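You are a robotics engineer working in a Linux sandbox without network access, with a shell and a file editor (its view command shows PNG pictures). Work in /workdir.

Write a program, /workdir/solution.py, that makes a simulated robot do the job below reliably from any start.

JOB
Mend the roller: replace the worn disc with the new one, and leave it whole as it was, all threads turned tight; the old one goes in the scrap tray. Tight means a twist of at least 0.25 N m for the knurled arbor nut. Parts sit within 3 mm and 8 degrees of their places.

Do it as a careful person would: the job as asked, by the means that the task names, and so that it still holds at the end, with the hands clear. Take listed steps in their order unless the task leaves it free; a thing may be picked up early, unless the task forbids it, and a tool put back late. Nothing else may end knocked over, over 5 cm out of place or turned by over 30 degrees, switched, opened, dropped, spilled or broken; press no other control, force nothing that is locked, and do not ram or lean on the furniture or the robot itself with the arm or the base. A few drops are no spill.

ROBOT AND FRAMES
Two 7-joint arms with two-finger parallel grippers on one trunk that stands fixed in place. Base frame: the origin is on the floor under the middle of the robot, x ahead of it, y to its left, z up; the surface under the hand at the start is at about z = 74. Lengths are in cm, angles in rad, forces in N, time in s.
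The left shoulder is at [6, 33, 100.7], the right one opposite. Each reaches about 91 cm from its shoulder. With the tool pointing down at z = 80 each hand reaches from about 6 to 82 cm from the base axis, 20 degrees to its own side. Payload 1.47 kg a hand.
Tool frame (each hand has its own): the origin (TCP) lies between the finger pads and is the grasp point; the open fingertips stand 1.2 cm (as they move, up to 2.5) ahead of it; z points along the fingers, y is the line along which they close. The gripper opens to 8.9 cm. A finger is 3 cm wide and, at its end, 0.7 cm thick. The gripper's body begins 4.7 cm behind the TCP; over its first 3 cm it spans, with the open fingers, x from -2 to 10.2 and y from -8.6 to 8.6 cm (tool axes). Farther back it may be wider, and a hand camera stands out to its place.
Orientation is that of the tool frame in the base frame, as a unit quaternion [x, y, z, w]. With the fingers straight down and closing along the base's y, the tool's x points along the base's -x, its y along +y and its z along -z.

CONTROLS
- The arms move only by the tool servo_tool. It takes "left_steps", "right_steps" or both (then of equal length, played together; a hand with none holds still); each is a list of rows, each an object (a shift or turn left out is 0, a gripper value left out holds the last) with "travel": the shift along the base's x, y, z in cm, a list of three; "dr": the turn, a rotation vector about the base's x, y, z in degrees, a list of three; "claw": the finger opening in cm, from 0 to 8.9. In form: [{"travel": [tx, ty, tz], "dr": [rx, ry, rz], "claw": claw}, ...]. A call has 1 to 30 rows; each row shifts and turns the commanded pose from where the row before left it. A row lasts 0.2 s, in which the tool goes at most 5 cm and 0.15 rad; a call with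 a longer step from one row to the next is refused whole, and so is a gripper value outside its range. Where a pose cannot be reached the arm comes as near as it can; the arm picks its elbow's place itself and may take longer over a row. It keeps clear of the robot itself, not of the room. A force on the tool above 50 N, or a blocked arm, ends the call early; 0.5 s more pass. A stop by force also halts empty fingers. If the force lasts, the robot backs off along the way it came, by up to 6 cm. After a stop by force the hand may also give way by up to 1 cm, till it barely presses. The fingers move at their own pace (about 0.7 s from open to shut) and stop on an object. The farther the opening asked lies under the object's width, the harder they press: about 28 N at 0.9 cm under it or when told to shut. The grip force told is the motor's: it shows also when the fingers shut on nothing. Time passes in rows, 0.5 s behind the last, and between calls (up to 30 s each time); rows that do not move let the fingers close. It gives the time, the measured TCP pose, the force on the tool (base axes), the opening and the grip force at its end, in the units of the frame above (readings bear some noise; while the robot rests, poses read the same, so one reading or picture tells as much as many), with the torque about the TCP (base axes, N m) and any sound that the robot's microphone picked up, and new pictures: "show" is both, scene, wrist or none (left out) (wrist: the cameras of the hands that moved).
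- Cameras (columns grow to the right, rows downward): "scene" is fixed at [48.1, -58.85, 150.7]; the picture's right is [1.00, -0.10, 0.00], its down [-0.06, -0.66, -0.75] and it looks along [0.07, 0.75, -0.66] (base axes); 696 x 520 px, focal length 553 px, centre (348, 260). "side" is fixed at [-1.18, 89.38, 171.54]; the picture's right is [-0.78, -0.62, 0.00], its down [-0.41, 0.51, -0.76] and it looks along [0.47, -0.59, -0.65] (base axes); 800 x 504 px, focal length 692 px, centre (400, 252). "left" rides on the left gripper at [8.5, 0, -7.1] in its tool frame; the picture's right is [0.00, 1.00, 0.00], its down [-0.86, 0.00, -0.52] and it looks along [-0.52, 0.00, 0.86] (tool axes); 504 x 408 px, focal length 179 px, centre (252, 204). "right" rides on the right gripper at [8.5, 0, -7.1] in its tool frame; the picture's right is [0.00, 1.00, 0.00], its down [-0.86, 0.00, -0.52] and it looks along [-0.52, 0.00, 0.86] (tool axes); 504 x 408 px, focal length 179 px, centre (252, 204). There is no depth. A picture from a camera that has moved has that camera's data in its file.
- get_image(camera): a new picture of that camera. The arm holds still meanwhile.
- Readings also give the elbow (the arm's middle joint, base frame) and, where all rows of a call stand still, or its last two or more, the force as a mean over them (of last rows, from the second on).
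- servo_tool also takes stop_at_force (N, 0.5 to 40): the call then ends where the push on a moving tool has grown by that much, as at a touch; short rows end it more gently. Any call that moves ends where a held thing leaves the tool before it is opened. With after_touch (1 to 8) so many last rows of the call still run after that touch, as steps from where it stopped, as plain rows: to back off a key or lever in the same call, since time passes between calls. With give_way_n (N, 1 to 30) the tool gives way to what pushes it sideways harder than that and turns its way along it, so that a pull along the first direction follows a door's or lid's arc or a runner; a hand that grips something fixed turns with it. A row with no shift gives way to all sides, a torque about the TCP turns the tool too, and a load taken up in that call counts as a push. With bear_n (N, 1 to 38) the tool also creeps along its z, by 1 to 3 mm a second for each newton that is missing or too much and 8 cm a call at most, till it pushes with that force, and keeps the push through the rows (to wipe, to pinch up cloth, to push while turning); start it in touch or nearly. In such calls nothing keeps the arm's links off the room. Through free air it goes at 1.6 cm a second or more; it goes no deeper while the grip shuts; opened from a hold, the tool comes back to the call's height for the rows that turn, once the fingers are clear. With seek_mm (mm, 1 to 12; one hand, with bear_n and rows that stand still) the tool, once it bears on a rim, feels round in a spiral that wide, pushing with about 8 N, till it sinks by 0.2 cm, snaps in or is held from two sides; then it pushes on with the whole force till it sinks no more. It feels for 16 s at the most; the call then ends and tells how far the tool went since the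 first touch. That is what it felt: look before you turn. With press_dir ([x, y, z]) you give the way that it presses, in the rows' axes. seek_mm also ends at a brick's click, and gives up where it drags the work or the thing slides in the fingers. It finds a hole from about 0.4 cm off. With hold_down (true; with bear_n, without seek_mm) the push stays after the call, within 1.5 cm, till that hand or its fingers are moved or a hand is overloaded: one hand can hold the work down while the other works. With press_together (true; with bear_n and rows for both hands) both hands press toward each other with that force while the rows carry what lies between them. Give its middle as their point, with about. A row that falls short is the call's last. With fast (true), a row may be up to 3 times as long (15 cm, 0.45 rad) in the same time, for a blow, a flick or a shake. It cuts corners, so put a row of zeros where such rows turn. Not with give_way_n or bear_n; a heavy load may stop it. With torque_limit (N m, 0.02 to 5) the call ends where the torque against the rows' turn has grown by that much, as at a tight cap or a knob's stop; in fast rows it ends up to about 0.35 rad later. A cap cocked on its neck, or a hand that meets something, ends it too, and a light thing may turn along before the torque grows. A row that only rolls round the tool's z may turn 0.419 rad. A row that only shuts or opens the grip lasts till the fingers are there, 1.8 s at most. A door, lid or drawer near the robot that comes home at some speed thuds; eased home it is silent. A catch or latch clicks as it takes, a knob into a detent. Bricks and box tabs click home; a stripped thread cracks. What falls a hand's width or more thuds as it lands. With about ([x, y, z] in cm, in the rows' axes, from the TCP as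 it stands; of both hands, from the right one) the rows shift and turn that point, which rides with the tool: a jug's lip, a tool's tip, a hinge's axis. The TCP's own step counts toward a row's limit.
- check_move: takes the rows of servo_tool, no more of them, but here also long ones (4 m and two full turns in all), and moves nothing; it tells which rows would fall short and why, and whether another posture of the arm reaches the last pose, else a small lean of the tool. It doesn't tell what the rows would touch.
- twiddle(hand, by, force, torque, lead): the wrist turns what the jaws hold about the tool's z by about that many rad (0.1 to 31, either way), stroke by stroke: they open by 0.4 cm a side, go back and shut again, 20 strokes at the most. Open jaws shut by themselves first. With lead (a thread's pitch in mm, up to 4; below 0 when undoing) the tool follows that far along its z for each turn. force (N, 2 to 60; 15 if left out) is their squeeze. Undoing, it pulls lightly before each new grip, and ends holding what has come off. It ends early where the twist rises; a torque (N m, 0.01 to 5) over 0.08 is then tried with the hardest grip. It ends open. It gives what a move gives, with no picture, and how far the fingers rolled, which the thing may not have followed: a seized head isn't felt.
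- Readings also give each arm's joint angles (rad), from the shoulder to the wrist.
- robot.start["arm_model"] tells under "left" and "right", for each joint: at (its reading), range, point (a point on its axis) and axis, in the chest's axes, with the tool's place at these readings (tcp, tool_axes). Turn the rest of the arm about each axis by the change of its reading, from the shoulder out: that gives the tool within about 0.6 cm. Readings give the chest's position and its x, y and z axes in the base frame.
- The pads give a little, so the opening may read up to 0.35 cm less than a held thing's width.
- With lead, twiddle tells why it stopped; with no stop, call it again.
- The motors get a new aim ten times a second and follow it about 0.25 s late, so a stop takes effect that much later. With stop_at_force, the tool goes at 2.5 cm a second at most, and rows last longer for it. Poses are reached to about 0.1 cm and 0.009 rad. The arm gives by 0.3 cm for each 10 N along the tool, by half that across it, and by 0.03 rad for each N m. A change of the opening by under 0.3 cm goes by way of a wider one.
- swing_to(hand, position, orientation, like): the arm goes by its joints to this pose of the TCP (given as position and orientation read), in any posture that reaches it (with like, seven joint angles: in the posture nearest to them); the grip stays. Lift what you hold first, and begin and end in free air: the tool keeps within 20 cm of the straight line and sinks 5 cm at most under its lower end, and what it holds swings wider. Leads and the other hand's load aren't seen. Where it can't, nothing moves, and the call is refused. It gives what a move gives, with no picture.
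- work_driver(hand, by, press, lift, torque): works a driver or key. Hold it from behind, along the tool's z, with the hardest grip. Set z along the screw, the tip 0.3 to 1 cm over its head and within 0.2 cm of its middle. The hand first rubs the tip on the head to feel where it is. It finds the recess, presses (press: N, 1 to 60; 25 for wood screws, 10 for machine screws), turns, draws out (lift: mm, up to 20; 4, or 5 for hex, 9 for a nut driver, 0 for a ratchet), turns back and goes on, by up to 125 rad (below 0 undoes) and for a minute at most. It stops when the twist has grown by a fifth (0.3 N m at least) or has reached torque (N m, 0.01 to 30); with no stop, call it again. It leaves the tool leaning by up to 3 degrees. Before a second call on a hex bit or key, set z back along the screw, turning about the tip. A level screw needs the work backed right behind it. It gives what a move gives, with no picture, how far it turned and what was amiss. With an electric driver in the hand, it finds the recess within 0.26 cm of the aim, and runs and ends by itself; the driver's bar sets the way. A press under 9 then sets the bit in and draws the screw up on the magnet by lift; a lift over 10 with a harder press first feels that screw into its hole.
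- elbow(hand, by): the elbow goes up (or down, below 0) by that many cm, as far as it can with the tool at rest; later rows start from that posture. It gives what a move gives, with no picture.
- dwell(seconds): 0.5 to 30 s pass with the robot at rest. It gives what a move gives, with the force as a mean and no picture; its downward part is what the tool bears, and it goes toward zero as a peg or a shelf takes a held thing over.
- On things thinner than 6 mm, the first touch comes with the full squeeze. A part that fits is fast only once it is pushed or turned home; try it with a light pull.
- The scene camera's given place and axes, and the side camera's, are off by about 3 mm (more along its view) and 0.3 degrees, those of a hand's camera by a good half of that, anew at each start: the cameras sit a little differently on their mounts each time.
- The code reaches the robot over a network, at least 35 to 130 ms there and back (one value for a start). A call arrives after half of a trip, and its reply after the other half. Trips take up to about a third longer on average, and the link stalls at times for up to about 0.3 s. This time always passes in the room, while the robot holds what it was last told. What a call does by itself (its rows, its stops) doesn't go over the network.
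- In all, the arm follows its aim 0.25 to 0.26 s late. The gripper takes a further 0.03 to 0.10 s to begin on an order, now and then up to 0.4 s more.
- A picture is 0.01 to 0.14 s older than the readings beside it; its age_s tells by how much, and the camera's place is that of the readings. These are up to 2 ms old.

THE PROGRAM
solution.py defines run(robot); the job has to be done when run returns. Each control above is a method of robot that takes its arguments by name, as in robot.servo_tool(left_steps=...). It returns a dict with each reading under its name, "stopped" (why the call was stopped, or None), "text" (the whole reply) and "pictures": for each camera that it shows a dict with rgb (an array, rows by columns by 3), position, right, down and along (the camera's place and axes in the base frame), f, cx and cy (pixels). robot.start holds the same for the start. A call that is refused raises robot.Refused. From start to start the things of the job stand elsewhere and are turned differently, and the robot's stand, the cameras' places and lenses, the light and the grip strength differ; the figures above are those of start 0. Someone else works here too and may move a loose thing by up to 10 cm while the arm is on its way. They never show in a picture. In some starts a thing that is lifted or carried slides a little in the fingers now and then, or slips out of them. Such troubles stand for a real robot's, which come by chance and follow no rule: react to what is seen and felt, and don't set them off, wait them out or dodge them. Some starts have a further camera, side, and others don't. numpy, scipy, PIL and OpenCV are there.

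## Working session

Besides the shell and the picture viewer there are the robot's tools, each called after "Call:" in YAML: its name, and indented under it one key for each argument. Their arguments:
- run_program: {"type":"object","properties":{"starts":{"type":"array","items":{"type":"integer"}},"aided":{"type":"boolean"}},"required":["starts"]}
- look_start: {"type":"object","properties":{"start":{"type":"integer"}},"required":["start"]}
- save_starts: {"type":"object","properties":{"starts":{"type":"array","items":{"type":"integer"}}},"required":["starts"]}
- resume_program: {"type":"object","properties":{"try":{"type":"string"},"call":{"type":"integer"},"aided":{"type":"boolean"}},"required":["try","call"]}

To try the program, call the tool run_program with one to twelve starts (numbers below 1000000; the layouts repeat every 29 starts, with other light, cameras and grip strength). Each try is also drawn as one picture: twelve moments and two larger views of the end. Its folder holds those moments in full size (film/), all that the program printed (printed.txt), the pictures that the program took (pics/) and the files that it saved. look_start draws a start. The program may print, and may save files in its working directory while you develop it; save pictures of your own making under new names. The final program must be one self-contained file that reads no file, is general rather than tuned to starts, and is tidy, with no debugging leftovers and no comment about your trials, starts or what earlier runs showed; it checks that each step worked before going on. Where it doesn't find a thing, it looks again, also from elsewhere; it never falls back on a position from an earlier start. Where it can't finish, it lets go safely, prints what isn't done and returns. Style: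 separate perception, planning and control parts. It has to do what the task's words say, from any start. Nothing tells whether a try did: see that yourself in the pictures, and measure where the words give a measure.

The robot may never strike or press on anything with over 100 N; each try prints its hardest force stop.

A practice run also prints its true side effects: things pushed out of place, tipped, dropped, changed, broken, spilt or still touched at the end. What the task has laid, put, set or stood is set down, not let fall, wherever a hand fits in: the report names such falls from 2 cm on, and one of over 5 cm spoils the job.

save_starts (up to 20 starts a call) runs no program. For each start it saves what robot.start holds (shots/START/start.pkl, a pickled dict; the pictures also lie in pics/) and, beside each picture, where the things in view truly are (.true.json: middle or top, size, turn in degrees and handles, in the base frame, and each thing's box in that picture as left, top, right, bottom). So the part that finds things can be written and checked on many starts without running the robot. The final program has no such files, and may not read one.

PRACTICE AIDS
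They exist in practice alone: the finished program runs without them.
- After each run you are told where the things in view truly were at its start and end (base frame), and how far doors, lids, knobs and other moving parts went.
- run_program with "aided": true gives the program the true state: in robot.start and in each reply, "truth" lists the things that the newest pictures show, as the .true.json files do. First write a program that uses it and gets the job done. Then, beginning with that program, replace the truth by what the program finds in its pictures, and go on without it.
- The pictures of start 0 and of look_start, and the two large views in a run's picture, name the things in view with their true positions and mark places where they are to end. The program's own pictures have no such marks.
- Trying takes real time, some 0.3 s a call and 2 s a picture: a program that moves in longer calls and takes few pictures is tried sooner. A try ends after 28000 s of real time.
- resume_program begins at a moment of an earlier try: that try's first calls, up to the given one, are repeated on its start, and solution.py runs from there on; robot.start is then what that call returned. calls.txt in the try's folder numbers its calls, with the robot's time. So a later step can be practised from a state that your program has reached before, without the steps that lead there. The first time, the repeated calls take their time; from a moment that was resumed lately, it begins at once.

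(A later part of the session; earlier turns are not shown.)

```bash
cd /workdir && ls && wc -l src/*.py && cat build.sh && cat exp/calib.py && cat dev/tail.py
```

```text
build.sh
clean.py
dev
exp
old
pics
runs
shots
solution.py
src
start0
  183 src/a_head.py
  533 src/b_perception.py
  458 src/c_planning.py
  216 src/d_control.py
  509 src/e_job.py
 1899 total
#!/bin/bash
# build.sh [dev]
cd /workdir
cat src/a_head.py <(echo) src/b_perception.py <(echo) src/c_planning.py <(echo) src/d_control.py <(echo) src/e_job.py | python3 -c "
import sys,re
s=sys.stdin.read()
s=re.sub(r'\n{3,}','\n\n\n',s)
sys.stdout.write(s)" > clean.py
if [ "$1" = dev ]; then cat clean.py dev/tail.py > solution.py; else cp clean.py solution.py; fi
python3 -c "import ast;ast.parse(open('solution.py').read())" && wc -l solution.py

def _exp(robot):
    job = Job(robot); views = job.persist(job.survey); job.persist(job.measure_arbor, views); L = job.layout; A=job.worker
    for x,y,z in ((4,4,1.9),(4,-4,1.9),(5,0,1.9),(4,7,1.9),(4,-7,1.9),(0,0,4.5),(0,0,1.9)):
        h=L.arbor_hand(L.arbor[2]+z); A.move(Pose(h.R,h.apply(np.array([-x,-y,0.0])))); A.look()
    job.leave()
def run(robot):
    _S['truth']=robot.start.get('truth')
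    try: _exp(_Proxy(robot))
    except Exception: _log(_tb.format_exc())


# ---- dev hooks
import pickle as _pk, builtins as _b, traceback as _tb, time as _time
_LOG=open('log.txt','a')
def _log(*a):
    _b.print(*a,file=_LOG); _LOG.flush()
def print(*a):
    _b.print(*a); _log('PRINT',*a)
_np=lambda v,n=2:np.round(np.asarray(v,float),n).tolist()
_S={'n':0,'pic':0,'truth':[],'job':None}
class _Proxy:
    def __init__(s,r): s.r=r; s.start=r.start; s.Refused=r.Refused
    def __getattr__(s,name):
        f=getattr(s.r,name)
        def call(**k):
            _S['n']+=1
            try: r=f(**k)
            except Exception as e:
                _log('#%d'%_S['n'],name,'EXC',repr(e)[:300]); raise
            if name=='check_move':
                _log('#%d'%_S['n'],'check',r['text'][:260].replace('\n',' ')); return r
            if 'truth' in r: _S['truth']=r['truth']
            if name=='get_image':
                _S['pic']=_S['n']
                j=_S['job']; cam=k['camera']; p=dict(r['pictures'][cam])
                p['rgb']=cv2.imencode('.png',np.asarray(p['rgb']))[1]
                d={'picture':p,'cam':cam,'truth':r.get('truth'),'balance':j.rig.balances[cam]}
                if cam in j.arms:
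                    a=j.arms[cam]; d.update(tool=(a.pose.R,a.pose.p),eye=(a.eye.R,a.eye.p),gap=a.gap,load=a.load and a.load.kind.name)
                _pk.dump(d,open('p%03d.pkl'%_S['n'],'wb'))
                _log('#%d'%_S['n'],'image',cam)
                return r
            if name=='dwell': h=_S.get('h','left')
            else: h=k.get('hand') or ('left' if 'left_steps' in k else 'right'); _S['h']=h
            rows=k.get(h+'_steps',[])
            what=name if not rows else '%dr %s%s'%(len(rows),_np(np.sum([q.get('travel',[0,0,0]) for q in rows],0)),' claw %.1f'%rows[0]['claw'] if 'claw' in rows[0] else '')
            if name=='twiddle': what+=' %.1f'%k['by']
            R=Rotation.from_quat(r[h+'_orientation']).as_matrix()
            ex=[x for x in r['text'].split('\n') if x and not x.startswith(('t:','left_','right_','chest','left joints allow','right joints allow','stopped in','stopped:','truth'))]
            _log('#%d t%.0f %s %s g%s -> p%s h%.1f lean%s F%s gap%.2f q7 %.1f %s %s'%(_S['n'],r['t'],h[0],what,k.get('stop_at_force','-'),r[h+'_position'],np.degrees(np.arctan2(R[1,0],R[0,0])),_np(np.degrees(R[:2,2]),1),r[h+'_force'],r[h+'_finger_gap'],r[h+'_joint angles'][6],('STOP '+r['stopped'][:75]) if r['stopped'] else '',' | '.join(ex)[:200]))
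            return r
        return call
_NAMES={'nut':'knurled arbor nut','flange':'roller flange'}
def _true(kind,p):
    o=[t for t in (_S['truth'] or []) if t['name']==_NAMES.get(kind.name,kind.name) and 'centre' in t]
    if not o: return ''
    t=min(o,key=lambda t:length(np.array(t['centre'])+[0,0,kind.height/2]-p))
    return ' TRUE %s yaw %.0f tilt %s'%(_np(np.array(t['centre'])+[0,0,kind.height/2]),np.degrees(wrap(np.radians(t['yaw']+90),SIXTH)),t['tilt'])
def _truec(kind,xy):
    o=[t for t in (_S['truth'] or []) if t['name']==_NAMES.get(kind.name,kind.name) and 'centre' in t]
    if not o: return ''
    t=min(o,key=lambda t:length(np.array(t['centre'][:2])-xy))
    return ' TRUE %s tilt %s'%(t['centre'],t['tilt'])
def _pose(q): return '%s turn %.1f tilt %s'%(_np(q.p),np.degrees(wrap(q.turn,SIXTH)),_np(np.degrees(q.R[:2,2]),1))
_fp=find_part
def find_part(view,kind,plane,reach,*a,**k):
    s=_fp(view,kind,plane,reach,*a,**k)
    _log('     find',kind.name,'r%.1f'%reach,a,{q:v for q,v in k.items() if q!='allowed'},'->',(_pose(s.pose)+' sup %.2f'%s.support) if s else 'NONE',_true(kind,(s.pose if s else plane).p))
    return s
_fh=find_held
def find_held(view,kind,grip):
    g=_fh(view,kind,grip)
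    _log('     held',_np(grip.p),'->',g and (_np(g.p),_pose(view.tool@g)))
    return g
_ft=find_tray
def find_tray(grid,views):
    t=_ft(grid,views); _log('     tray',len(views),t and (_np(t.p),round(np.degrees(t.turn))),[(q['top'],q['yaw']%90) for q in (_S['truth'] or []) if q['name']=='scrap']); return t
def _wrap(cls,name):
    f=getattr(cls,name)
    def g(self,*a,**k):
        _log('>>',name,*[getattr(getattr(x,'kind',None),'name',None) or getattr(x,'side',None) or (_np(x) if isinstance(x,(float,np.ndarray)) else '') for x in a])
        r=f(self,*a,**k)
        if name=='look_round': _log('     leads',_np(r,1),_true(a[2].kind,a[2].pose.p))
        if name=='inspect': _log('     seen',[(_np(a[0].kind.middle(q.pose)),round(np.degrees(q.pose.tilt)),round(q.support,2)) for q in sorted(r,key=lambda q:-q.support)[:3]],_truec(a[0].kind,a[1]))
        if name=='search': _log('     found',a[0].where,_np(a[0].kind.middle(a[0].pose)),round(np.degrees(a[0].pose.tilt)),_truec(a[0].kind,a[0].place))
        if name=='regrasp': _log('     grip',[(_np(q.load.kind.middle(q.grip)),_np(np.degrees(levelling(q.grip)),0)) for q in self.arms.values() if q.load])
        if name=='measure_arbor': _log('     plate',round(np.degrees(self.layout.plate.turn),1))
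        if name=='feel_top': _log('     top',r and round(r,2))
        if name in('take_off','measure_arbor','survey'): _log('     arbor',_np(self.layout.arbor,3),_np(self.layout.axis_places,3),_np(np.degrees(wrap(np.array(self.layout.hexagon_turns),SIXTH)),1),'eye',_np(self.worker.eye.p,3))
        return r
    g.__name__=name
    setattr(cls,name,g)
for _n in 'survey measure_arbor feel_top search take_off unscrew pick put_down scrap put_on thread_on tighten leave regrasp look_round inspect'.split(): _wrap(Job,_n)
_init=Job.__init__
def _i(self,robot): _S['job']=self; _init(self,robot)
Job.__init__=_i
_run=run
def run(robot):
    t0=_time.time(); _S['truth']=robot.start.get('truth')
    try: _run(_Proxy(robot))
    except Exception:
        _log(_tb.format_exc()); raise
    finally: _log('real s',round(_time.time()-t0))
```

```bash
cd /workdir && cat src/a_head.py && sed -n 1,420p src/b_perception.py
```

```text
"""Mend the brush roller.

The nut, the flange and the discs and spacers above the worn disc come off the arbor and
wait on the bench, the worn disc goes into the scrap tray, the new one takes its place, and
the rest goes back in reverse order before the nut is turned tight.

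Lengths are in cm, angles in rad, forces in N. The file has four parts: perception
(pictures to poses), planning (poses to hand poses), control (the arms) and the job.
"""
from contextlib import suppress
from dataclasses import dataclass, field, replace
from functools import cache, cached_property
from itertools import combinations, product

import cv2
import numpy as np
from scipy import linalg, ndimage, optimize
from scipy.spatial.transform import Rotation, Slerp

UP = np.array([0.0, 0.0, 1.0])
DOWNWARD = np.diag([1.0, -1.0, -1.0])   # half a turn about x
SIXTH = np.pi / 3


@dataclass(frozen=True)
class Kind:
    """A ring-shaped part. Its frame lies in the middle of its top face, x toward a corner of the bore."""
    name: str
    steps: tuple        # (radius, height) of its cylinders from the top down; the fingers grip the first
    grip_depth: float   # how far the fingertips go under the top face
    bore: float = 1.03  # the bore's mean radius
    hexagonal: bool = True

    @property
    def radius(self):
        return self.steps[0][0]

    @property
    def extent(self):
        return max(radius for radius, _ in self.steps)

    @property
    def height(self):
        return sum(height for _, height in self.steps)

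    @property
    def has_brush(self):
        return self.extent > self.radius

    @property
    def reversible(self):
        return len(self.steps) == 1

    @property
    def opening(self):
        """The gap at which the fingers stand clear of the part."""
        return 2 * self.radius + 1.4

    @cached_property
    def cylinders(self):
        """The radius, the top and the bottom of each step."""
        levels = -np.cumsum([0.0] + [height for _, height in self.steps])
        return [(radius, top, bottom) for (radius, _), top, bottom in zip(self.steps, levels, levels[1:])]

    @cached_property
    def corners(self):
        """Points on all its rims."""
        return np.vstack([circle(radius, 24, z) for radius, *levels in self.cylinders for z in levels])

    def middle(self, pose):
        return pose.apply(-self.height / 2 * UP)

    def levels(self, pose):
        """The heights of its lowest and its highest point."""
        heights = pose.apply(self.corners)[:, 2]
        return heights.min(), heights.max()

    def overturned(self, pose):
        """The pose of the part in the same place with its faces swapped."""
        return pose @ Pose(DOWNWARD, -self.height * UP)

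    def stood(self, attitude, spot):
        """The pose in which the part, so turned, rests on a level floor with its middle over that spot."""
        pose = Pose(attitude, np.zeros(3))
        return pose.shifted(spot - np.append(self.middle(pose)[:2], self.levels(pose)[0]))


HUB_HEIGHT, BRUSH_THICKNESS = 1.0, 1.2
NUT = Kind("nut", ((2.0, 1.35), (1.4, 0.65)), 1.6, bore=0.67, hexagonal=False)
FLANGE = Kind("flange", ((2.7, 1.0),), 0.8)
SPACER = Kind("spacer", ((2.0, 1.0),), 0.8)
DISC = Kind("disc", ((2.0, HUB_HEIGHT), (5.0, BRUSH_THICKNESS)), 0.8)
WORN = replace(DISC, name="worn disc")

BENCH_Z = 74.0          # roughly; it is measured before anything is gripped
ARBOR_HEIGHT = 19.0     # the stud's end, flush with the tight nut, over the bench
STUD_LENGTH = 2.1       # from the stud's end down to the hexagon
PITCH = 0.175
THREAD_START = 1.0      # a loose nut rests this far above its tight place
BORE_APOTHEM = 0.975
CHAMFER = 0.07
CLAMP_RADIUS = 2.6      # of the plates that hold a disc's bristles
PLATE_SIDE, PLATE_HEIGHT = 12.0, 1.5
TRAY_SIDE, TRAY_HEIGHT, TRAY_FLOOR = 16.0, 3.5, 0.4


class Failure(Exception):
    """The job cannot go on."""


class Mishap(Exception):
    """A step went wrong in a way that another look and another try can mend."""


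@dataclass(frozen=True)
class Pose:
    R: np.ndarray
    p: np.ndarray

    @staticmethod
    def level(position, turn=0.0):
        return Pose(spin(turn * UP), np.array(position, float))

    def __matmul__(self, other):
        return Pose(self.R @ other.R, self.R @ other.p + self.p)

    def inverse(self):
        return Pose(self.R.T, -self.R.T @ self.p)

    def apply(self, points):
        return points @ self.R.T + self.p

    def shifted(self, shift):
        return Pose(self.R, self.p + shift)

    def at_height(self, z):
        return self.shifted((z - self.p[2]) * UP)

    @property
    def turn(self):
        """The direction of the x axis, seen from above."""
        return np.arctan2(self.R[1, 0], self.R[0, 0])

    @property
    def tilt(self):
        """The angle between the z axis and straight up."""
        return np.arccos(np.clip(self.R[2, 2], -1.0, 1.0))


def spin(vector):
    return Rotation.from_rotvec(vector).as_matrix()


def spin_vector(matrix):
    return Rotation.from_matrix(matrix).as_rotvec()


def wrap(angle, period=2 * np.pi):
    return (angle + period / 2) % period - period / 2


def length(vector):
    return np.linalg.norm(vector, axis=-1)


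def unit(vector):
    return vector / np.maximum(length(vector), 1e-9)[..., None]


def toward(heading):
    return np.array([np.cos(heading), np.sin(heading), 0.0])


def circle(radius, count, z=0.0):
    angles = np.arange(count) * 2 * np.pi / count
    return np.column_stack([radius * np.cos(angles), radius * np.sin(angles), np.full(count, z)])


def finger_reach(gap):
    """How far the fingertips stand ahead of the TCP at this opening."""
    return np.interp(gap, [0, 2, 3, 4, 5, 6, 7, 8.9], [2.45, 2.55, 2.52, 2.45, 2.33, 2.15, 1.9, 1.25])


# ------------------------------------------------------------------------------ perception

@dataclass
class View:
    """A picture with its camera's pose. For a hand's camera, the last three tell what hides things."""
    picture: dict
    camera: Pose
    balance: np.ndarray
    tool: Pose = None
    gap: float = 0.0
    load_radius: float = 0.0

    @property
    def origin(self):
        return self.camera.p

    @cached_property
    def image(self):
        return cv2.GaussianBlur(np.asarray(self.picture["rgb"], np.float32), (0, 0), 0.5)

    @cached_property
    def colours(self):
        """Brightness, log(red / green) and log(blue / green), all as against the bench."""
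        rgb = (cv2.GaussianBlur(self.image, (0, 0), 0.8) + 8) / self.balance
        red, green, blue = np.moveaxis(np.log(rgb), 2, 0)
        return np.dstack([rgb.mean(axis=2), red - green, blue - green]).astype(np.float32)

    @cached_property
    def edges(self):
        return edge_field(self.image)

    def project(self, points):
        local = (points - self.origin) @ self.camera.R
        centre = np.array([self.picture["cx"], self.picture["cy"]]) - 0.5
        return centre + self.picture["f"] * local[..., :2] / np.maximum(local[..., 2:], 1e-3)

    def sees(self, points):
        """Whether the points lie in the picture and are not behind the hand."""
        pixels = self.project(points)
        rows, columns = self.image.shape[:2]
        seen = np.all((pixels > 2) & (pixels < [columns - 3, rows - 3]), axis=-1)
        if self.tool is None:
            return seen
        to_tool = self.tool.inverse()
        eye = to_tool.apply(self.origin)
        rays = to_tool.apply(points) - eye
        seen &= pixels[..., 1] < 0.8 * rows
        seen &= length(eye[:2] + rays[..., :2] * (2.7 - eye[2]) / np.maximum(rays[..., 2:], 1e-6)) >= self.load_radius
        for x in (1.6, 0.8, 0.0, -0.8, -1.6):
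            way = (x - eye[0]) / np.minimum(rays[..., 0], -1e-6)
            side, ahead = np.abs(eye[1] + way * rays[..., 1]) - self.gap / 2, eye[2] + way * rays[..., 2]
            width = np.interp(ahead, [-5.0, -2.0, 0.0, 2.5], [6.0, 3.5, 1.6, 1.0])
            seen &= ~((way < 1) & (ahead < finger_reach(self.gap) + 0.1) & (side > -0.08) & (side < width))
        return seen

    def colour_at(self, points):
        return sample(self.colours, self.project(points))


def camera_pose(picture):
    axes = np.column_stack([picture["right"], picture["down"], picture["along"]])
    return Pose(Rotation.from_matrix(axes).as_matrix(), np.array(picture["position"], float))


def sample(image, pixels):
    grid = pixels.reshape(len(pixels), -1, 2).astype(np.float32)
    values = cv2.remap(image, grid, None, cv2.INTER_LINEAR, borderMode=cv2.BORDER_REPLICATE)
    return values.reshape(pixels.shape[:-1] + image.shape[2:])


def edge_field(image):
    """Each pixel's edge direction as a doubled angle, of length 1 for a clear edge and 0 for none."""
    scale = 1 / np.sqrt(cv2.GaussianBlur(image.mean(axis=2), (0, 0), 1.5) + 10)[..., None]
    dx, dy = (cv2.Scharr(image, cv2.CV_32F, *order) / 32 * scale for order in ((1, 0), (0, 1)))
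    xx, yy, xy = (cv2.GaussianBlur((a * b).sum(axis=2), (0, 0), 0.6) for a, b in ((dx, dx), (dy, dy), (dx, dy)))
    return np.dstack([xx - yy, 2 * xy]) / (xx + yy + 0.4)[..., None]


def doubled(normals):
    x, y = normals[..., 0], normals[..., 1]
    return np.stack([x * x - y * y, 2 * x * y], axis=-1)


def is_red(colour):
    return (colour[..., 1] > 0.55) & (colour[..., 2] > -0.45)


def is_blue(colour):
    return colour[..., 2] - colour[..., 1] > 0.5


def is_brass(colour):
    warmth = colour[..., 1] - colour[..., 2]
    return (warmth > 0.33) & (colour[..., 2] < -0.2) & (colour[..., 1] < 0.5)


def is_bench(colour):
    return (np.abs(colour[..., 1:]).max(axis=-1) < 0.14) & (colour[..., 0] > 0.6) & (colour[..., 0] < 1.6)


class BenchMap:
    """A grid on the bench, on which the colours of several views are laid together."""
    CELL = 0.5

    def __init__(self, z):
        self.z = z
        self.corner = np.array([15.0, -75.0])
        cells = np.stack(np.meshgrid(np.arange(170), np.arange(300), indexing="ij"), axis=-1)
        self.xy = self.corner + cells * self.CELL

    def points(self, height):
        return np.dstack([self.xy, np.full(self.xy.shape[:2], self.z + height)])

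    def marks(self, view, test, height):
        points = self.points(height)
        return test(view.colour_at(points)) & view.sees(points)

    def footprint(self, views, test, heights):
        """Votes for a prism of this colour: for it where all its heights match, against where bench shows."""
        votes = np.zeros(self.xy.shape[:2], np.float32)
        for view in views:
            votes += np.all([self.marks(view, test, height) for height in heights], axis=0)
            votes -= np.any([self.marks(view, is_bench, height) for height in heights], axis=0)
        return votes

    def mean_over(self, votes, shape, reach):
        """The mean of the votes over a shape laid round each cell."""
        steps = np.arange(-reach, reach + 0.1, self.CELL)
        kernel = shape(*np.meshgrid(steps, steps, indexing="ij")).astype(np.float32)
        return cv2.filter2D(votes, -1, kernel / kernel.sum())

    def ring_mean(self, votes, inner, outer):
        return self.mean_over(votes, lambda x, y: (np.hypot(x, y) >= inner) & (np.hypot(x, y) <= outer), np.ceil(outer))

    def best(self, score):
        index = np.unravel_index(np.argmax(score), score.shape)
        return self.xy[index], score[index]

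    def value(self, grid, xy):
        cells = np.moveaxis((xy - self.corner) / self.CELL, -1, 0)
        return ndimage.map_coordinates(grid, cells, order=1, mode="nearest")

    def test(self, marked):
        """A function that tells of places whether they lie on marked cells."""
        return lambda xy: self.value(marked.astype(np.float32), xy) > 0.5


def bench_colour(picture):
    """The bench's colour in a picture of the whole work place."""
    view = View(picture, camera_pose(picture), np.ones(3))
    points = BenchMap(BENCH_Z).points(0.0)[40:120:2, 70:230:2]
    rgb = sample(view.image, view.project(points))[view.sees(points)]
    grey = rgb[(np.ptp(rgb, axis=1) < 0.3 * rgb.max(axis=1)) & (rgb.mean(axis=1) > 40) & (rgb.mean(axis=1) < 150)]
    return (np.median(grey, axis=0) if len(grey) > 20 else np.full(3, 80.0)) + 8


def find_roller(grid, views):
    """The place of the brass stack that stands on a blue plate, or None."""
    stack = grid.ring_mean(grid.footprint(views, is_brass, (5.5, 8.5, 14.0)), 0.0, 4.0)
    blue = sum(grid.marks(view, is_blue, 1.0).astype(np.float32) for view in views)
    plate = grid.ring_mean(blue, 4.0, 6.0)
    xy, score = grid.best(np.minimum(stack, 2 * plate) + 0.3 * (stack + plate))
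    return xy if score > 0.6 else None


def find_plate(grid, views, centre):
    """The pose of the top of the roller's square plate, by the directions in which its corners show."""
    offsets = (grid.xy - centre) @ [1, 1j]
    corners = (np.abs(offsets) > 0.52 * PLATE_SIDE) & (np.abs(offsets) < 0.71 * PLATE_SIDE)
    votes = grid.footprint(views, is_blue, (0.2, PLATE_HEIGHT - 0.2))
    return Pose.level([*centre, grid.z + PLATE_HEIGHT], np.angle(-np.sum((votes * offsets ** 4)[corners])) / 4)


def find_spare(grid, views, roller):
    """The place of the brass disc that lies on the bench, or None."""
    votes = grid.footprint(views, is_brass, (1.0,))
    score = np.minimum(grid.ring_mean(votes, 2.5, 4.5), -grid.ring_mean(votes, 5.5, 7.0))
    xy, score = grid.best(np.where(length(grid.xy - roller) > 10, score, -9))
    return xy if score > 0.45 else None


def find_tray(grid, views):
    """The pose of the red square tray's floor, or None."""
    votes = grid.footprint(views, is_red, (0.3, TRAY_HEIGHT - 0.3))
    found = []
    for turn in np.arange(0, np.pi / 2, 0.07):
        def size(x, y, c=np.cos(turn), s=np.sin(turn)):
            return 2 * np.maximum(np.abs(c * x + s * y), np.abs(c * y - s * x))
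        inside = grid.mean_over(votes, lambda x, y: size(x, y) <= TRAY_SIDE, 14)
        around = grid.mean_over(votes, lambda x, y: np.abs(size(x, y) - TRAY_SIDE - 1.5) < 1.5, 14)
        found.append(grid.best(np.where(inside > 0.25, inside - 0.4 * around, -9)) + (turn,))
    xy, score, turn = max(found, key=lambda entry: entry[1])
    return Pose.level([*xy, grid.z + TRAY_FLOOR], turn) if score > 0.3 else None


def open_bench(grid, views, things):
    """For each cell, how far it lies inside the bench that is seen to be bare but for the given (xy, radius)."""
    clear = np.any([grid.marks(view, is_bench, 0.0) for view in views if view.tool is not None], axis=0)
    clear |= sum(grid.marks(view, is_bench, 0.0).astype(int) for view in views) >= 2
    for xy, radius in things:
        clear |= length(grid.xy - xy) < radius
    clear = ndimage.binary_opening(clear, iterations=3)
    patches, _ = ndimage.label(~ndimage.binary_opening(~clear, iterations=2))
    clear = np.pad(patches == np.bincount(patches[patches > 0]).argmax(), 1)
    return (ndimage.distance_transform_edt(clear) - ndimage.distance_transform_edt(~clear))[1:-1, 1:-1] * grid.CELL


RIM, BORE, OTHER = range(3)


def ring_edge(radius, z):
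    """Points on a ring, the directions that lead from the part over that edge, and those along it."""
    outward = circle(1.0, 48)
    return radius * outward + z * UP, outward, np.cross(UP, outward)


def bore_edge(kind, z):
    if not kind.hexagonal:
        outward = circle(1.0, 24)
        return kind.bore * outward + z * UP, -outward, np.cross(UP, outward)
    outward = np.repeat(circle(1.0, 6) @ spin(SIXTH / 2 * UP).T, 6, axis=0)
    along = np.cross(UP, outward)
    return BORE_APOTHEM * outward + np.tile(np.linspace(-0.38, 0.38, 6), 6)[:, None] * along + z * UP, -outward, along


def wall_edges(radius, top, bottom, eye):
    """The two lines in which a cylinder's wall turns away from the eye."""
    levels = np.arange(bottom + 0.2, top - 0.1, 0.25)
    angles = np.arctan2(eye[1], eye[0]) + np.arccos(radius / length(eye[:2])) * np.array([1, -1])
    outward = np.repeat([toward(angle) for angle in angles], len(levels), axis=0)
    return radius * outward + np.tile(levels, 2)[:, None] * UP, outward, np.tile(UP, (len(outward), 1))


@cache
def fixed_edges(kind, above):
    """The rings and the bore as they show from above or from below, each with its group."""
    way = 1 if above else -1
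    edges = []
    for index, (radius, *levels) in enumerate(kind.cylinders[::way]):
        near, far = levels[::way]
        group = OTHER if index else RIM
        if radius > kind.radius:
            edges.append((group, ring_edge(CLAMP_RADIUS, near)))
        else:
            edges += [(group, ring_edge(radius - CHAMFER, near)), (OTHER, ring_edge(radius, far + way * CHAMFER))]
    return edges + [(BORE, bore_edge(kind, 0.0 if above else -kind.height))]


def hidden(kind, points, eye):
    """Whether the part itself lies between these points and the eye."""
    rays = eye - points
    climb = np.where(np.abs(rays[:, 2]) < 1e-6, 1e-6, rays[:, 2])
    nearest = -np.sum(points[:, :2] * rays[:, :2], axis=1) / np.maximum(length(rays[:, :2]) ** 2, 1e-9)
    covered = np.zeros(len(points), bool)
    for radius, top, bottom in kind.cylinders:
        enter, leave = np.sort([(top - 0.01 - points[:, 2]) / climb, (bottom + 0.01 - points[:, 2]) / climb], axis=0)
        passing = points + rays * np.clip(nearest, np.maximum(enter, 0.0), np.maximum(leave, 0.0))[:, None]
        covered |= (leave > 0) & (length(passing[:, :2]) < radius - 0.01)
    return covered


def outline(kind, pose, origin):
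    """The edges that show from `origin`: points, directions outward and along, and groups."""
    eye = pose.inverse().apply(origin)
    edges = fixed_edges(kind, bool(eye[2] > -kind.height / 2))
    edges = edges + [(OTHER, wall_edges(radius, top, bottom, eye)) for radius, top, bottom in kind.cylinders
                     if radius <= kind.radius < length(eye[:2])]
    points, outward, along = (np.vstack([edge[i] for _, edge in edges]) for i in range(3))
    groups = np.concatenate([np.full(len(edge[0]), group) for group, edge in edges])
    shown = ~hidden(kind, points, eye)
    return pose.apply(points[shown]), outward[shown] @ pose.R.T, along[shown] @ pose.R.T, groups[shown]


def pictured_outline(view, kind, pose):
    """The edges that the picture can show: points, their pixels, the normals there, and groups."""
    edges = outline(kind, pose, view.origin)
    seen = view.sees(edges[0])
    points, outward, along, groups = (array[seen] for array in edges)
    pixels = view.project(points)
    normals = unit(view.project(points + 0.01 * along) - pixels)[:, ::-1] * [1, -1]
    inverted = np.sum(normals * (view.project(points + 0.01 * outward) - pixels), axis=1) < 0
    return points, pixels, np.where(inverted[:, None], -normals, normals), groups


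def one_per_cell(places, cell):
    """The indices of places thinned out so that edges which fall together count once."""
    return np.unique(np.round(places / cell) @ [1.0, 1e4], return_index=True)[1]


def nearest_edges(view, pixels, normals, reach):
    """The offset along each normal to the best edge within reach (in pixels), and its weight."""
    step = 0.25
    offsets = np.arange(-reach - 3 * step, reach + 3.5 * step, step)
    line = pixels[:, None] + offsets[None, :, None] * normals[:, None]
    across = (normals[:, ::-1] * [1, -1])[:, None]
    profile = sum(sample(view.image, line + shift * across) for shift in (-1.0, 0.0, 1.0)) / 3
    slope = ndimage.gaussian_filter1d(profile, 0.45 / step, axis=1, order=1, mode="nearest") / step
    contrast = length(slope) / np.sqrt(profile.mean(axis=(1, 2)) + 10)[:, None]
    before, middle, after = contrast[:, 2:-4], contrast[:, 3:-3], contrast[:, 4:-2]
    clarity = middle ** 2 / (middle ** 2 + 0.6)
    merit = (middle >= before) * (middle > after) * np.sqrt(middle) * np.exp(-(offsets[3:-3] / reach) ** 2)
    best = np.arange(len(pixels)), merit.argmax(axis=1)
    bend = np.minimum(before[best] - 2 * middle[best] + after[best], -1e-9)
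    refined = offsets[3:-3][best[1]] + step * np.clip((before[best] - after[best]) / (2 * bend), -1, 1)
    return refined, clarity[best] * (merit[best] > 0)


@dataclass(frozen=True)
class Sighting:
    pose: Pose
    support: float      # how well the pictures' edges bear the pose out


def edge_equations(view, kind, pose, reach):
    """How far the outline is from the picture's edges, and how a shift, a turn and a swelling change that."""
    points, pixels, normals, groups = pictured_outline(view, kind, pose)
    if len(points) < 20:
        return np.zeros((0, 7)), np.zeros(0), np.zeros(0)
    offsets, weights = nearest_edges(view, pixels, normals, reach)
    slopes = np.column_stack([np.sum((view.project(points + 0.01 * axis) - pixels) * normals, axis=1) / 0.01
                              for axis in np.eye(3)])
    jacobian = np.column_stack([slopes, np.cross(points - pose.p, slopes), groups != OTHER])
    return jacobian, offsets, weights * np.array([1.0, 1.5, 0.4])[groups]


def fit_part(views, kind, start, height_sd, tilt_sd, reaches=(3.0, 2.5, 2.0, 1.5, 1.25, 1.25)):
    """Moves the part's outline from `start` onto the pictures' edges; the sd's hold it to the start's plane.

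    Gives a pose for each view: they differ by as much as a camera's place may be off.
    """
    pose, shifts = start, np.zeros((len(views), 3))
    slack = 0.15 if len(views) > 1 else 0.001
    firmness = 0.25 / np.array([3.0, 3.0, height_sd, tilt_sd, tilt_sd, 1.0, 0.15] + [slack] * shifts.size)
    for reach in reaches:
        blocks, offsets, weights = zip(*(edge_equations(view, kind, pose.shifted(shift), reach)
                                         for view, shift in zip(views, shifts)))
        jacobian = np.hstack([np.vstack(blocks), linalg.block_diag(*(block[:, :3] for block in blocks))])
        offsets, weights = np.concatenate(offsets), np.concatenate(weights)
        drift = np.concatenate([pose.p - start.p, spin_vector(pose.R @ start.R.T), [0.0], shifts.ravel()])
        step = np.zeros(len(drift))
        for _ in range(4):
            trust = 0.3 * weights / (1 + ((offsets - jacobian @ step) / (0.3 * reach)) ** 2)
            step = np.linalg.solve(jacobian.T @ (trust[:, None] * jacobian) + np.diag(firmness ** 2),
                                   jacobian.T @ (trust * offsets) - firmness ** 2 * drift)
        pose, shifts = Pose(spin(step[3:6]) @ pose.R, pose.p + step[:3]), shifts + step[7:].reshape(-1, 3)
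    return [pose.shifted(shift) for shift in shifts]


def edge_matches(view, kind, pose):
    """For each point of the outline: how well the picture has an edge there, its pixel and its group."""
    points, pixels, normals, groups = pictured_outline(view, kind, pose)
    matches = np.sum(sample(view.edges, pixels) * doubled(normals), axis=1) if len(points) else np.zeros(0)
    return matches, pixels, groups


def fit_face(view, kind, start, height_sd, tilt_sd):
    """Fits a part whose top face is turned to the camera, and rates it mainly by that face's rim and bore."""
    pose, = fit_part([view], kind, start, height_sd, tilt_sd)
    matches, _, groups = edge_matches(view, kind, pose)
    rim, bore, other = (matches[groups == group].sum() / max(np.sum(groups == group), least)
                        for group, least in ((RIM, 28), (BORE, 14), (OTHER, 8)))
    return Sighting(pose, 0.3 * (rim + bore) + 0.25 * min(rim, bore) + 0.15 * other)


def evidence(matches):
    """Grows with each edge that is where it should be, and shrinks with each that is missing."""
    return (np.maximum(matches, -0.1) - 0.27).sum(axis=0) / 12.0


def outline_evidence(view, kind, pose):
    matches, pixels, _ = edge_matches(view, kind, pose)
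    return evidence(matches[one_per_cell(pixels, max(1.5, 0.25 * view.picture["f"] / length(pose.p - view.origin)))])


def ring_colours(view, pose, radius, z):
    points = pose.apply(circle(radius, 36, z))
    return view.colour_at(points)[view.sees(points)]


def share(marks):
    return marks.mean() if len(marks) else 0.0


def has_red_hub(view, pose):
    hub = np.vstack([ring_colours(view, pose, 1.55, 0.0), ring_colours(view, pose, 2.25, -1.0)])
    return share(hub[:, 1] > 0.3) > 0.35


def has_colour(view, kind, pose):
    """Whether the part, and what lies round it, have the colours of its kind."""
    near = 0.0 if pose.inverse().apply(view.origin)[2] > 0 else -kind.steps[0][1]
    body, brush = ring_colours(view, pose, kind.radius - 0.45, near), ring_colours(view, pose, 3.4, -1.3)
    blueness = body[:, 2] - body[:, 1]
    if kind is SPACER:
        return share(blueness > 0.05) > 0.3
    if kind is WORN:
        return has_red_hub(view, pose) and share(is_red(brush)) < 0.5
    if share(blueness > 0.25) > 0.3 or share(body[:, 1] > 0.3) > 0.3:
        return False
    return share(is_brass(brush)) > 0.35 if kind is DISC else share(is_brass(body)) < 0.3


def outline_peaks(view, kind, plane, attitudes, reach, count, allowed):
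    """Likely poses, best first: `attitudes` are poses in the plane's frame, slid up to `reach` along it."""
    cell = np.clip(length(plane.p - view.origin) / view.picture["f"], 0.07 if reach < 4 else 0.11, 0.16)
    margin, tile = int(5.0 / cell), int(min(2 * reach, 7.0) / cell) + 1
    tiles = int(np.ceil(2 * reach / cell / tile))
    steps = (np.arange(tiles * tile + 2 * margin) - margin - tiles * tile // 2) * cell
    flat = np.dstack([*np.meshgrid(steps, steps), np.zeros((len(steps), len(steps)))])
    points = plane.apply(flat)
    seen = view.sees(points)
    edges = edge_field(sample(view.image, view.project(points))) * seen[..., None]
    busy = cv2.blur(length(edges), (int(5.0 / cell),) * 2) > 0.05
    wanted = seen & busy & (length(flat) <= reach)
    wanted[wanted] = allowed(points[wanted][:, :2])
    windows = [np.lib.stride_tricks.sliding_window_view(edges[..., i].copy(), (tile, tile)) for i in range(2)]
    eye = plane.inverse().apply(view.origin)

    def response(attitude, row, column):
        middle = flat[row + tile // 2, column + tile // 2]
```

```bash
cd /workdir && sed -n 420,540p src/b_perception.py && cat src/d_control.py
```

```text
        middle = flat[row + tile // 2, column + tile // 2]
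        edge, _, along, _ = outline(kind, attitude.shifted(middle), eye)
        cast, ahead = ((eye + (q - eye) * eye[2] / (eye[2] - q[:, 2:]))[:, :2] for q in (edge, edge + 0.01 * along))
        kept = one_per_cell(cast, 0.2)
        columns, rows = np.round((cast[kept] - middle[:2]) / cell).astype(int).clip(-margin, margin).T
        directions = -doubled(unit(ahead - cast)[kept]).astype(np.float32)
        return evidence(sum(windows[i][row + rows, column + columns] * directions[:, i, None, None] for i in range(2)))

    score, which = np.full(wanted.shape, -3.0, np.float32), np.zeros(wanted.shape, int)
    for row, column in product(range(margin, margin + tiles * tile, tile), repeat=2):
        area = np.s_[row:row + tile, column:column + tile]
        if wanted[area].any():
            scores = np.array([response(attitude, row, column) for attitude in attitudes])
            score[area], which[area] = np.where(wanted[area], scores.max(axis=0), -3.0), scores.argmax(axis=0)
    score = cv2.GaussianBlur(score, (0, 0), 0.7)
    spacing = int((0.5 if reach < 4 else 2.5) / cell) | 1
    peaks = np.argwhere((score == ndimage.maximum_filter(score, spacing)) & (score > -1.0) & wanted)
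    peaks = sorted(map(tuple, peaks), key=lambda peak: -score[peak])[:count]
    return [plane @ attitudes[which[peak]].shifted(flat[peak]) for peak in peaks]


def anywhere(places):
    return True


def bore_turns(kind):
    return [Pose.level(np.zeros(3), turn) for turn in np.arange(6 if kind.hexagonal else 1) * SIXTH / 6]


def find_part(view, kind, plane, reach, height_sd=0.03, tilt_sd=0.005, coloured=True, allowed=anywhere):
    """The best sighting of such a part with its top face about in the given plane, or None."""
    starts = outline_peaks(view, kind, plane, bore_turns(kind), reach, 4 if reach < 4 else 12, allowed)
    found = [fit_face(view, kind, start, height_sd, tilt_sd) for start in starts]
    found = [seen for seen in found if seen.support > 0.42 and (not coloured or has_colour(view, kind, seen.pose))]
    return max(found, key=lambda seen: seen.support, default=None)


@cache
def lying_poses(kind):
    """Ways in which a part may lie or lean on a floor that is 1 cm under the origin."""
    leans = [(0, 1), (27, 6), (58, 10), (90, 12)] + [(122, 10), (153, 6), (180, 1)] * (not kind.reversible)
    return [kind.stood(spin(np.radians(lean) * axis), -UP) for lean, count in leans for axis in circle(1.0, count)]


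def fit_fallen(views, first, kind, start):
    """Fits a part of any attitude to the view in which it was spotted, and then to all the views."""
    height_sd = 1.5 if len(views) > 1 else 0.15
    pose, = fit_part([first], replace(kind, hexagonal=False), start, height_sd, 0.3, (3.0, 2.5, 2.0))
    pose = max((pose @ turn for turn in bore_turns(kind)), key=lambda pose: outline_evidence(first, kind, pose))
    poses = fit_part(views, kind, pose, height_sd, 0.3, (5.0, 3.5, 2.5, 2.0, 1.5, 1.25))
    coloured = np.mean([has_colour(view, kind, pose) for view, pose in zip(views, poses)]) > 0.5
    support = np.mean([outline_evidence(view, kind, pose) for view, pose in zip(views, poses)])
    return Sighting(Pose(poses[0].R, np.mean([pose.p for pose in poses], axis=0)), support if coloured else -9.0)


def find_fallen(views, kind, spot, reach, allowed=anywhere):
    """Sightings, best first, of such a part in any attitude up to `reach` from this spot on the bench."""
    plain, plane = replace(kind, hexagonal=False), Pose.level(spot + UP)
    found = []
    for view in views:
        starts = outline_peaks(view, plain, plane, lying_poses(kind), reach, 4 if reach < 4 else 8, allowed)
        starts += [kind.overturned(start) for start in starts if not kind.reversible]
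        found += [fit_fallen(views, view, kind, start) for start in starts]
    return sorted(found, key=lambda seen: -seen.support)


def spot_fallen(grid, view, kind, possible, nooks):
    """Sightings from afar of such a part on the possible cells; those with bare bench all round count more."""
    bare = grid.ring_mean(grid.marks(view, is_bench, 0.0).astype(np.float32), kind.extent + 1.0, kind.extent + 2.5)
    under = np.append(view.origin[:2], grid.z)
    return [Sighting(seen.pose, seen.support + credit)
            for cells, credit in ((bare > 0.8, 2.5), ((bare <= 0.8) & ((bare > 0.45) | nooks), 0.0))
            for seen in find_fallen([view], kind, under, 35.0, grid.test(cells & possible))]


def calibrate(views, top):
    """The camera's pose in the tool frame and the nut's place, from views all round that nut; or None."""
    told = views[0].tool.inverse() @ views[0].camera

    def eye(values):
        return told @ Pose(spin(values[3:6]), values[:3])

    def nut(values):
        return np.append(values[6:], top[2])

    def corrected(view, values):
        return replace(view, camera=view.tool @ eye(values))

    def misfit(values):
        errors = [corrected(view, values).project(nut(values)) - pixel for view, pixel in sights]
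        return np.concatenate([*errors, 0.4 * values[:6] / [0.2, 0.2, 0.3, 0.004, 0.004, 0.004]])

    values = np.concatenate([np.zeros(6), top[:2]])
    for reach, height_sd in ((1.8, 0.4), (0.5, 0.15)):
        found = [(view, find_part(corrected(view, values), NUT, Pose.level(nut(values)), reach, height_sd))
                 for view in views]
        sights = [(view, corrected(view, values).project(seen.pose.p)) for view, seen in found if seen]
        if len(sights) < 4:
            return None
        values = optimize.least_squares(misfit, values, loss="soft_l1", f_scale=0.7).x
    return (eye(values), nut(values)) if np.median(np.abs(misfit(values)[:-6])) < 1.0 else None


def find_held(view, kind, grip):
    """The held part's pose in the tool frame, given where it sat before; or None if it is not seen."""
    before = view.tool @ grip
    free = find_part(view, kind, before, 1.5, height_sd=0.4, tilt_sd=0.1, coloured=False)
    if free is None:
        return None
    firm = fit_face(view, kind, before, 0.01, 0.003)
    lean = length(np.cross(free.pose.R[:, 2], before.R[:, 2]))
    unmoved = length(firm.pose.p - before.p) < 0.08 and lean < 0.04 and firm.support > free.support - 0.08
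    seen = Pose(firm.pose.R, (firm.pose.p + before.p) / 2) if unmoved else free.pose
    return view.tool.inverse() @ seen

# --------------------------------------------------------------------------------- control

def rows_along(poses, step, eased=False):
    """Rows that lead through the poses, none longer than `step` or turning too far."""
    places, turns = np.array([pose.p for pose in poses]), Rotation.from_matrix([pose.R for pose in poses])
    efforts = np.maximum(length(np.diff(places, axis=0)) / step, (turns[1:] * turns[:-1].inv()).magnitude() / 0.14)
    marks = np.append(0.0, np.cumsum(efforts + 1e-6))
    shares = np.linspace(0.0, 1.0, int(np.ceil(max(marks[-1], 1.0) * (1.5 if eased else 1.0))) + 1)
    times = marks[-1] * (shares * shares * (3 - 2 * shares) if eased else shares)
    places = np.column_stack([np.interp(times, marks, column) for column in places.T])
    return rows_between([Pose(*pair) for pair in zip(Slerp(marks, turns)(times).as_matrix(), places)])


def rows_between(poses):
    return [{"travel": (after.p - before.p).tolist(), "dr": np.degrees(spin_vector(after.R @ before.R.T)).tolist()}
            for before, after in zip(poses, poses[1:])]


class Rig:
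    """The robot, its newest readings and its fixed cameras."""

    def __init__(self, robot):
        self.robot, self.readings = robot, robot.start
        self.balances = {camera: bench_colour(picture) for camera, picture in robot.start["pictures"].items()}

    def call(self, control, **arguments):
        try:
            return getattr(self.robot, control)(**arguments)
        except self.robot.Refused as refusal:
            raise Mishap(f"{control} was refused: {refusal}") from None

    def do(self, control, **arguments):
        """Runs a control that gives readings; returns why it was stopped, if it was."""
        self.readings = self.call(control, **arguments)
        return self.readings["stopped"] or ""

    def picture(self, camera):
        return self.call("get_image", camera=camera)["pictures"][camera]

    def fixed_views(self, pictures=None):
        cameras = [camera for camera in self.balances if camera not in SHOULDERS]
        pictures = pictures or {camera: self.picture(camera) for camera in cameras}
        return [View(pictures[camera], camera_pose(pictures[camera]), self.balances[camera]) for camera in cameras]


class Arm:
    """One arm with its hand, its camera and the part that it holds."""

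    def __init__(self, rig, side):
        self.rig, self.side = rig, side
        start = rig.robot.start
        model = start["arm_model"][side]
        self.wrist_sense = -np.sign(np.dot(model["axis"][-1], model["tool_axes"][2]))
        self.eye = self.pose.inverse() @ camera_pose(start["pictures"][side])
        self.load = self.grip = None

    def reading(self, name):
        return np.array(self.rig.readings[f"{self.side}_{name}"], float)

    @property
    def pose(self):
        return Pose(Rotation.from_quat(self.reading("orientation")).as_matrix(), self.reading("position"))

    @property
    def gap(self):
        return float(self.reading("finger_gap"))

    @property
    def load_pose(self):
        return self.pose @ self.grip

    def hull(self, opening):
        """Points on the hand and its load, in the tool frame, for a move during which it goes to this opening."""
        parts = [hand_hull(round(self.gap, 1)), hand_hull(opening or round(self.gap, 1))]
        return np.vstack(parts + [self.grip.apply(self.load.kind.corners)] if self.load else parts)

    def view(self, picture):
        return View(picture, self.pose @ self.eye, self.rig.balances[self.side], self.pose, self.gap)

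    def look(self):
        self.check_load(self.rig.do("dwell", seconds=0.5))
        return self.view(self.rig.picture(self.side))

    def check_load(self, stopped):
        if self.load and ("left the tool" in stopped or self.gap < grip_width(self.load.kind, self.grip) - 0.7):
            name = self.load.kind.name
            self.release(LOST)
            raise Mishap(f"the {name} slipped out of the fingers")

    # Moves

    def play(self, rows, **options):
        """Runs the rows; tells whether they ran to their end."""
        for first in range(0, len(rows), 30):
            stopped = self.rig.do("servo_tool", **{f"{self.side}_steps": rows[first:first + 30]}, **options)
            self.check_load(stopped)
            if stopped:
                return False
        return True

    def course(self, goal):
        """Poses from the measured one to the goal, rolling the way that keeps the wrist in its range."""
        start = self.pose
        wrist = self.wrist_sense * self.reading("joint angles")[-1]
        swing = wrap(bearing(self.side, goal.p) - bearing(self.side, start.p))
        roll = wrap(wrist + goal.turn - start.turn - swing) - wrist + swing
        lean = spin_vector(spin(-roll * UP) @ goal.R @ start.R.T)
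        return [Pose(spin(share * roll * UP) @ spin(share * lean) @ start.R, start.p + share * (goal.p - start.p))
                for share in np.linspace(0.0, 1.0, 15)]

    def first_feasible(self, plans):
        """The first plan whose path, entered from above, the robot says that this arm can follow; or None."""
        for plan in plans:
            poses = self.course(within_reach(self.side, plan.path[0].shifted(5.0 * UP)))[::2] + plan.path
            verdict = self.rig.call("check_move", **{f"{self.side}_steps": rows_between(poses)})
            if "every row is in reach" in verdict["text"]:
                return plan
        return None

    def move_along(self, poses, opening=None):
        """A move through free air."""
        rows = rows_along([self.pose, *poses], 3.0 if self.load else 4.5, eased=True)
        if opening is not None:
            rows[0]["claw"] = float(opening)
        if not self.play(rows) or length(self.pose.p - poses[-1].p) > 1.2:
            raise Mishap(f"the {self.side} hand did not get to where it was sent")

    def move(self, goal, opening=None):
        self.move_along(self.course(goal)[1:], opening)

    def approach(self, goal, step=0.5, guard=5.0):
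        """A slow move that stops at a touch; tells whether it got there."""
        return self.play(rows_along([self.pose, goal], step), stop_at_force=guard)

    def lower_to(self, goal):
        if not self.approach(goal) or length(self.pose.p - goal.p) > 0.8:
            raise Mishap(f"the {self.side} hand met something on its way down")

    def follow(self, path):
        """Slow moves through these poses; a touch just over one of them raises the rest of the path."""
        raised = 0.0
        for pose in path:
            goal = pose.shifted(raised * UP)
            if length(self.pose.p - goal.p) > 2.0:
                self.approach(goal.shifted(unit(self.pose.p - goal.p)), step=0.4, guard=6.0)
            if not self.approach(goal, step=0.15, guard=6.0):
                raised += self.pose.p[2] - goal.p[2] + 0.1
                self.rise(0.1)
            if length(self.pose.p - goal.p) > 0.9:
                raise Mishap(f"the {self.side} hand met something on its way")

    def settle(self, goal):
        for _ in range(2):
            if length((self.pose.p - goal.p)[:2]) > 0.08:
                self.approach(goal, step=0.05)

    def rise(self, by):
        self.approach(self.pose.shifted(by * UP), guard=10.0)

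    def feel_down(self, expected, beyond):
        """Lowers the hand past the expected pose till it touches; tells whether it did."""
        if self.pose.p[2] > expected.p[2] + 1.0 and not self.approach(expected.shifted(0.6 * UP), guard=4.0):
            self.rise(0.5)
        return not self.approach(expected.shifted(-beyond * UP), step=0.1, guard=4.0)

    def slide(self, by, step=0.3):
        """Moves a part along the arbor, easing off side loads; tells whether it went all the way."""
        goal, stops = self.pose.p[2] + by, 0
        while np.sign(by) * (goal - self.pose.p[2]) > 0.12 and stops < 3:
            side_load = self.reading("force")[:2]
            ease = np.clip(0.02 * side_load, -0.1, 0.1) * (length(side_load) > 1.5)
            height = self.pose.p[2]
            travel = np.append(ease, np.clip(goal - height, -2.0, 2.0))
            count = int(np.ceil(abs(travel[2]) / step))
            ended = self.play([{"travel": (travel / count).tolist()}] * count, stop_at_force=8.0)
            stops += not ended or abs(self.pose.p[2] - height) < 0.5 * abs(travel[2])
        return stops < 3

    # The fingers

    def set_fingers(self, opening):
        self.play([{"claw": float(opening)}])

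    def take(self, part, grip):
        """Shuts the fingers on the part with their full force, but so that they stop short if it is not there."""
        width = grip_width(part.kind, grip)
        self.set_fingers(max(width - 1.4, 0.0))
        if abs(self.gap - width + 0.05) > 0.35:
            self.set_fingers(width + 2.0)
            part.where = LOST
            part.missed.append(part.place)
            raise Mishap(f"the fingers did not close on the {part.kind.name}")
        self.load, self.grip, part.where = part, grip, IN_HAND
        part.missed.clear()

    def take_upright(self, part):
        """Takes a part that stands between the fingers, which centre it as they shut."""
        grip = self.pose.inverse() @ part.pose
        self.take(part, Pose(grip.R, grip.p * [1, 0, 1]))

    def release(self, where):
        part, self.load = self.load, None
        part.pose, part.where = self.load_pose, where
        self.set_fingers(SHOVEL_GAP if is_pinch(self.grip) else part.kind.opening)

    def twiddle(self, rise, torque):
        """Turns the nut up or down its thread by that height, or till it stops; tells if the torque was reached."""
        way, goal = -float(np.sign(rise)), self.pose.p[2] + rise
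        for _ in range(4):
            by = way * np.clip(abs(goal - self.pose.p[2]) / PITCH * 2 * np.pi, 4.0, 31.0)
            stopped = self.rig.do("twiddle", hand=self.side, by=float(by), force=20, torque=torque,
                                  lead=way * 10 * PITCH)
            if stopped or way * (self.pose.p[2] - goal) < 0.1:
                break
        return "torque" in stopped
```

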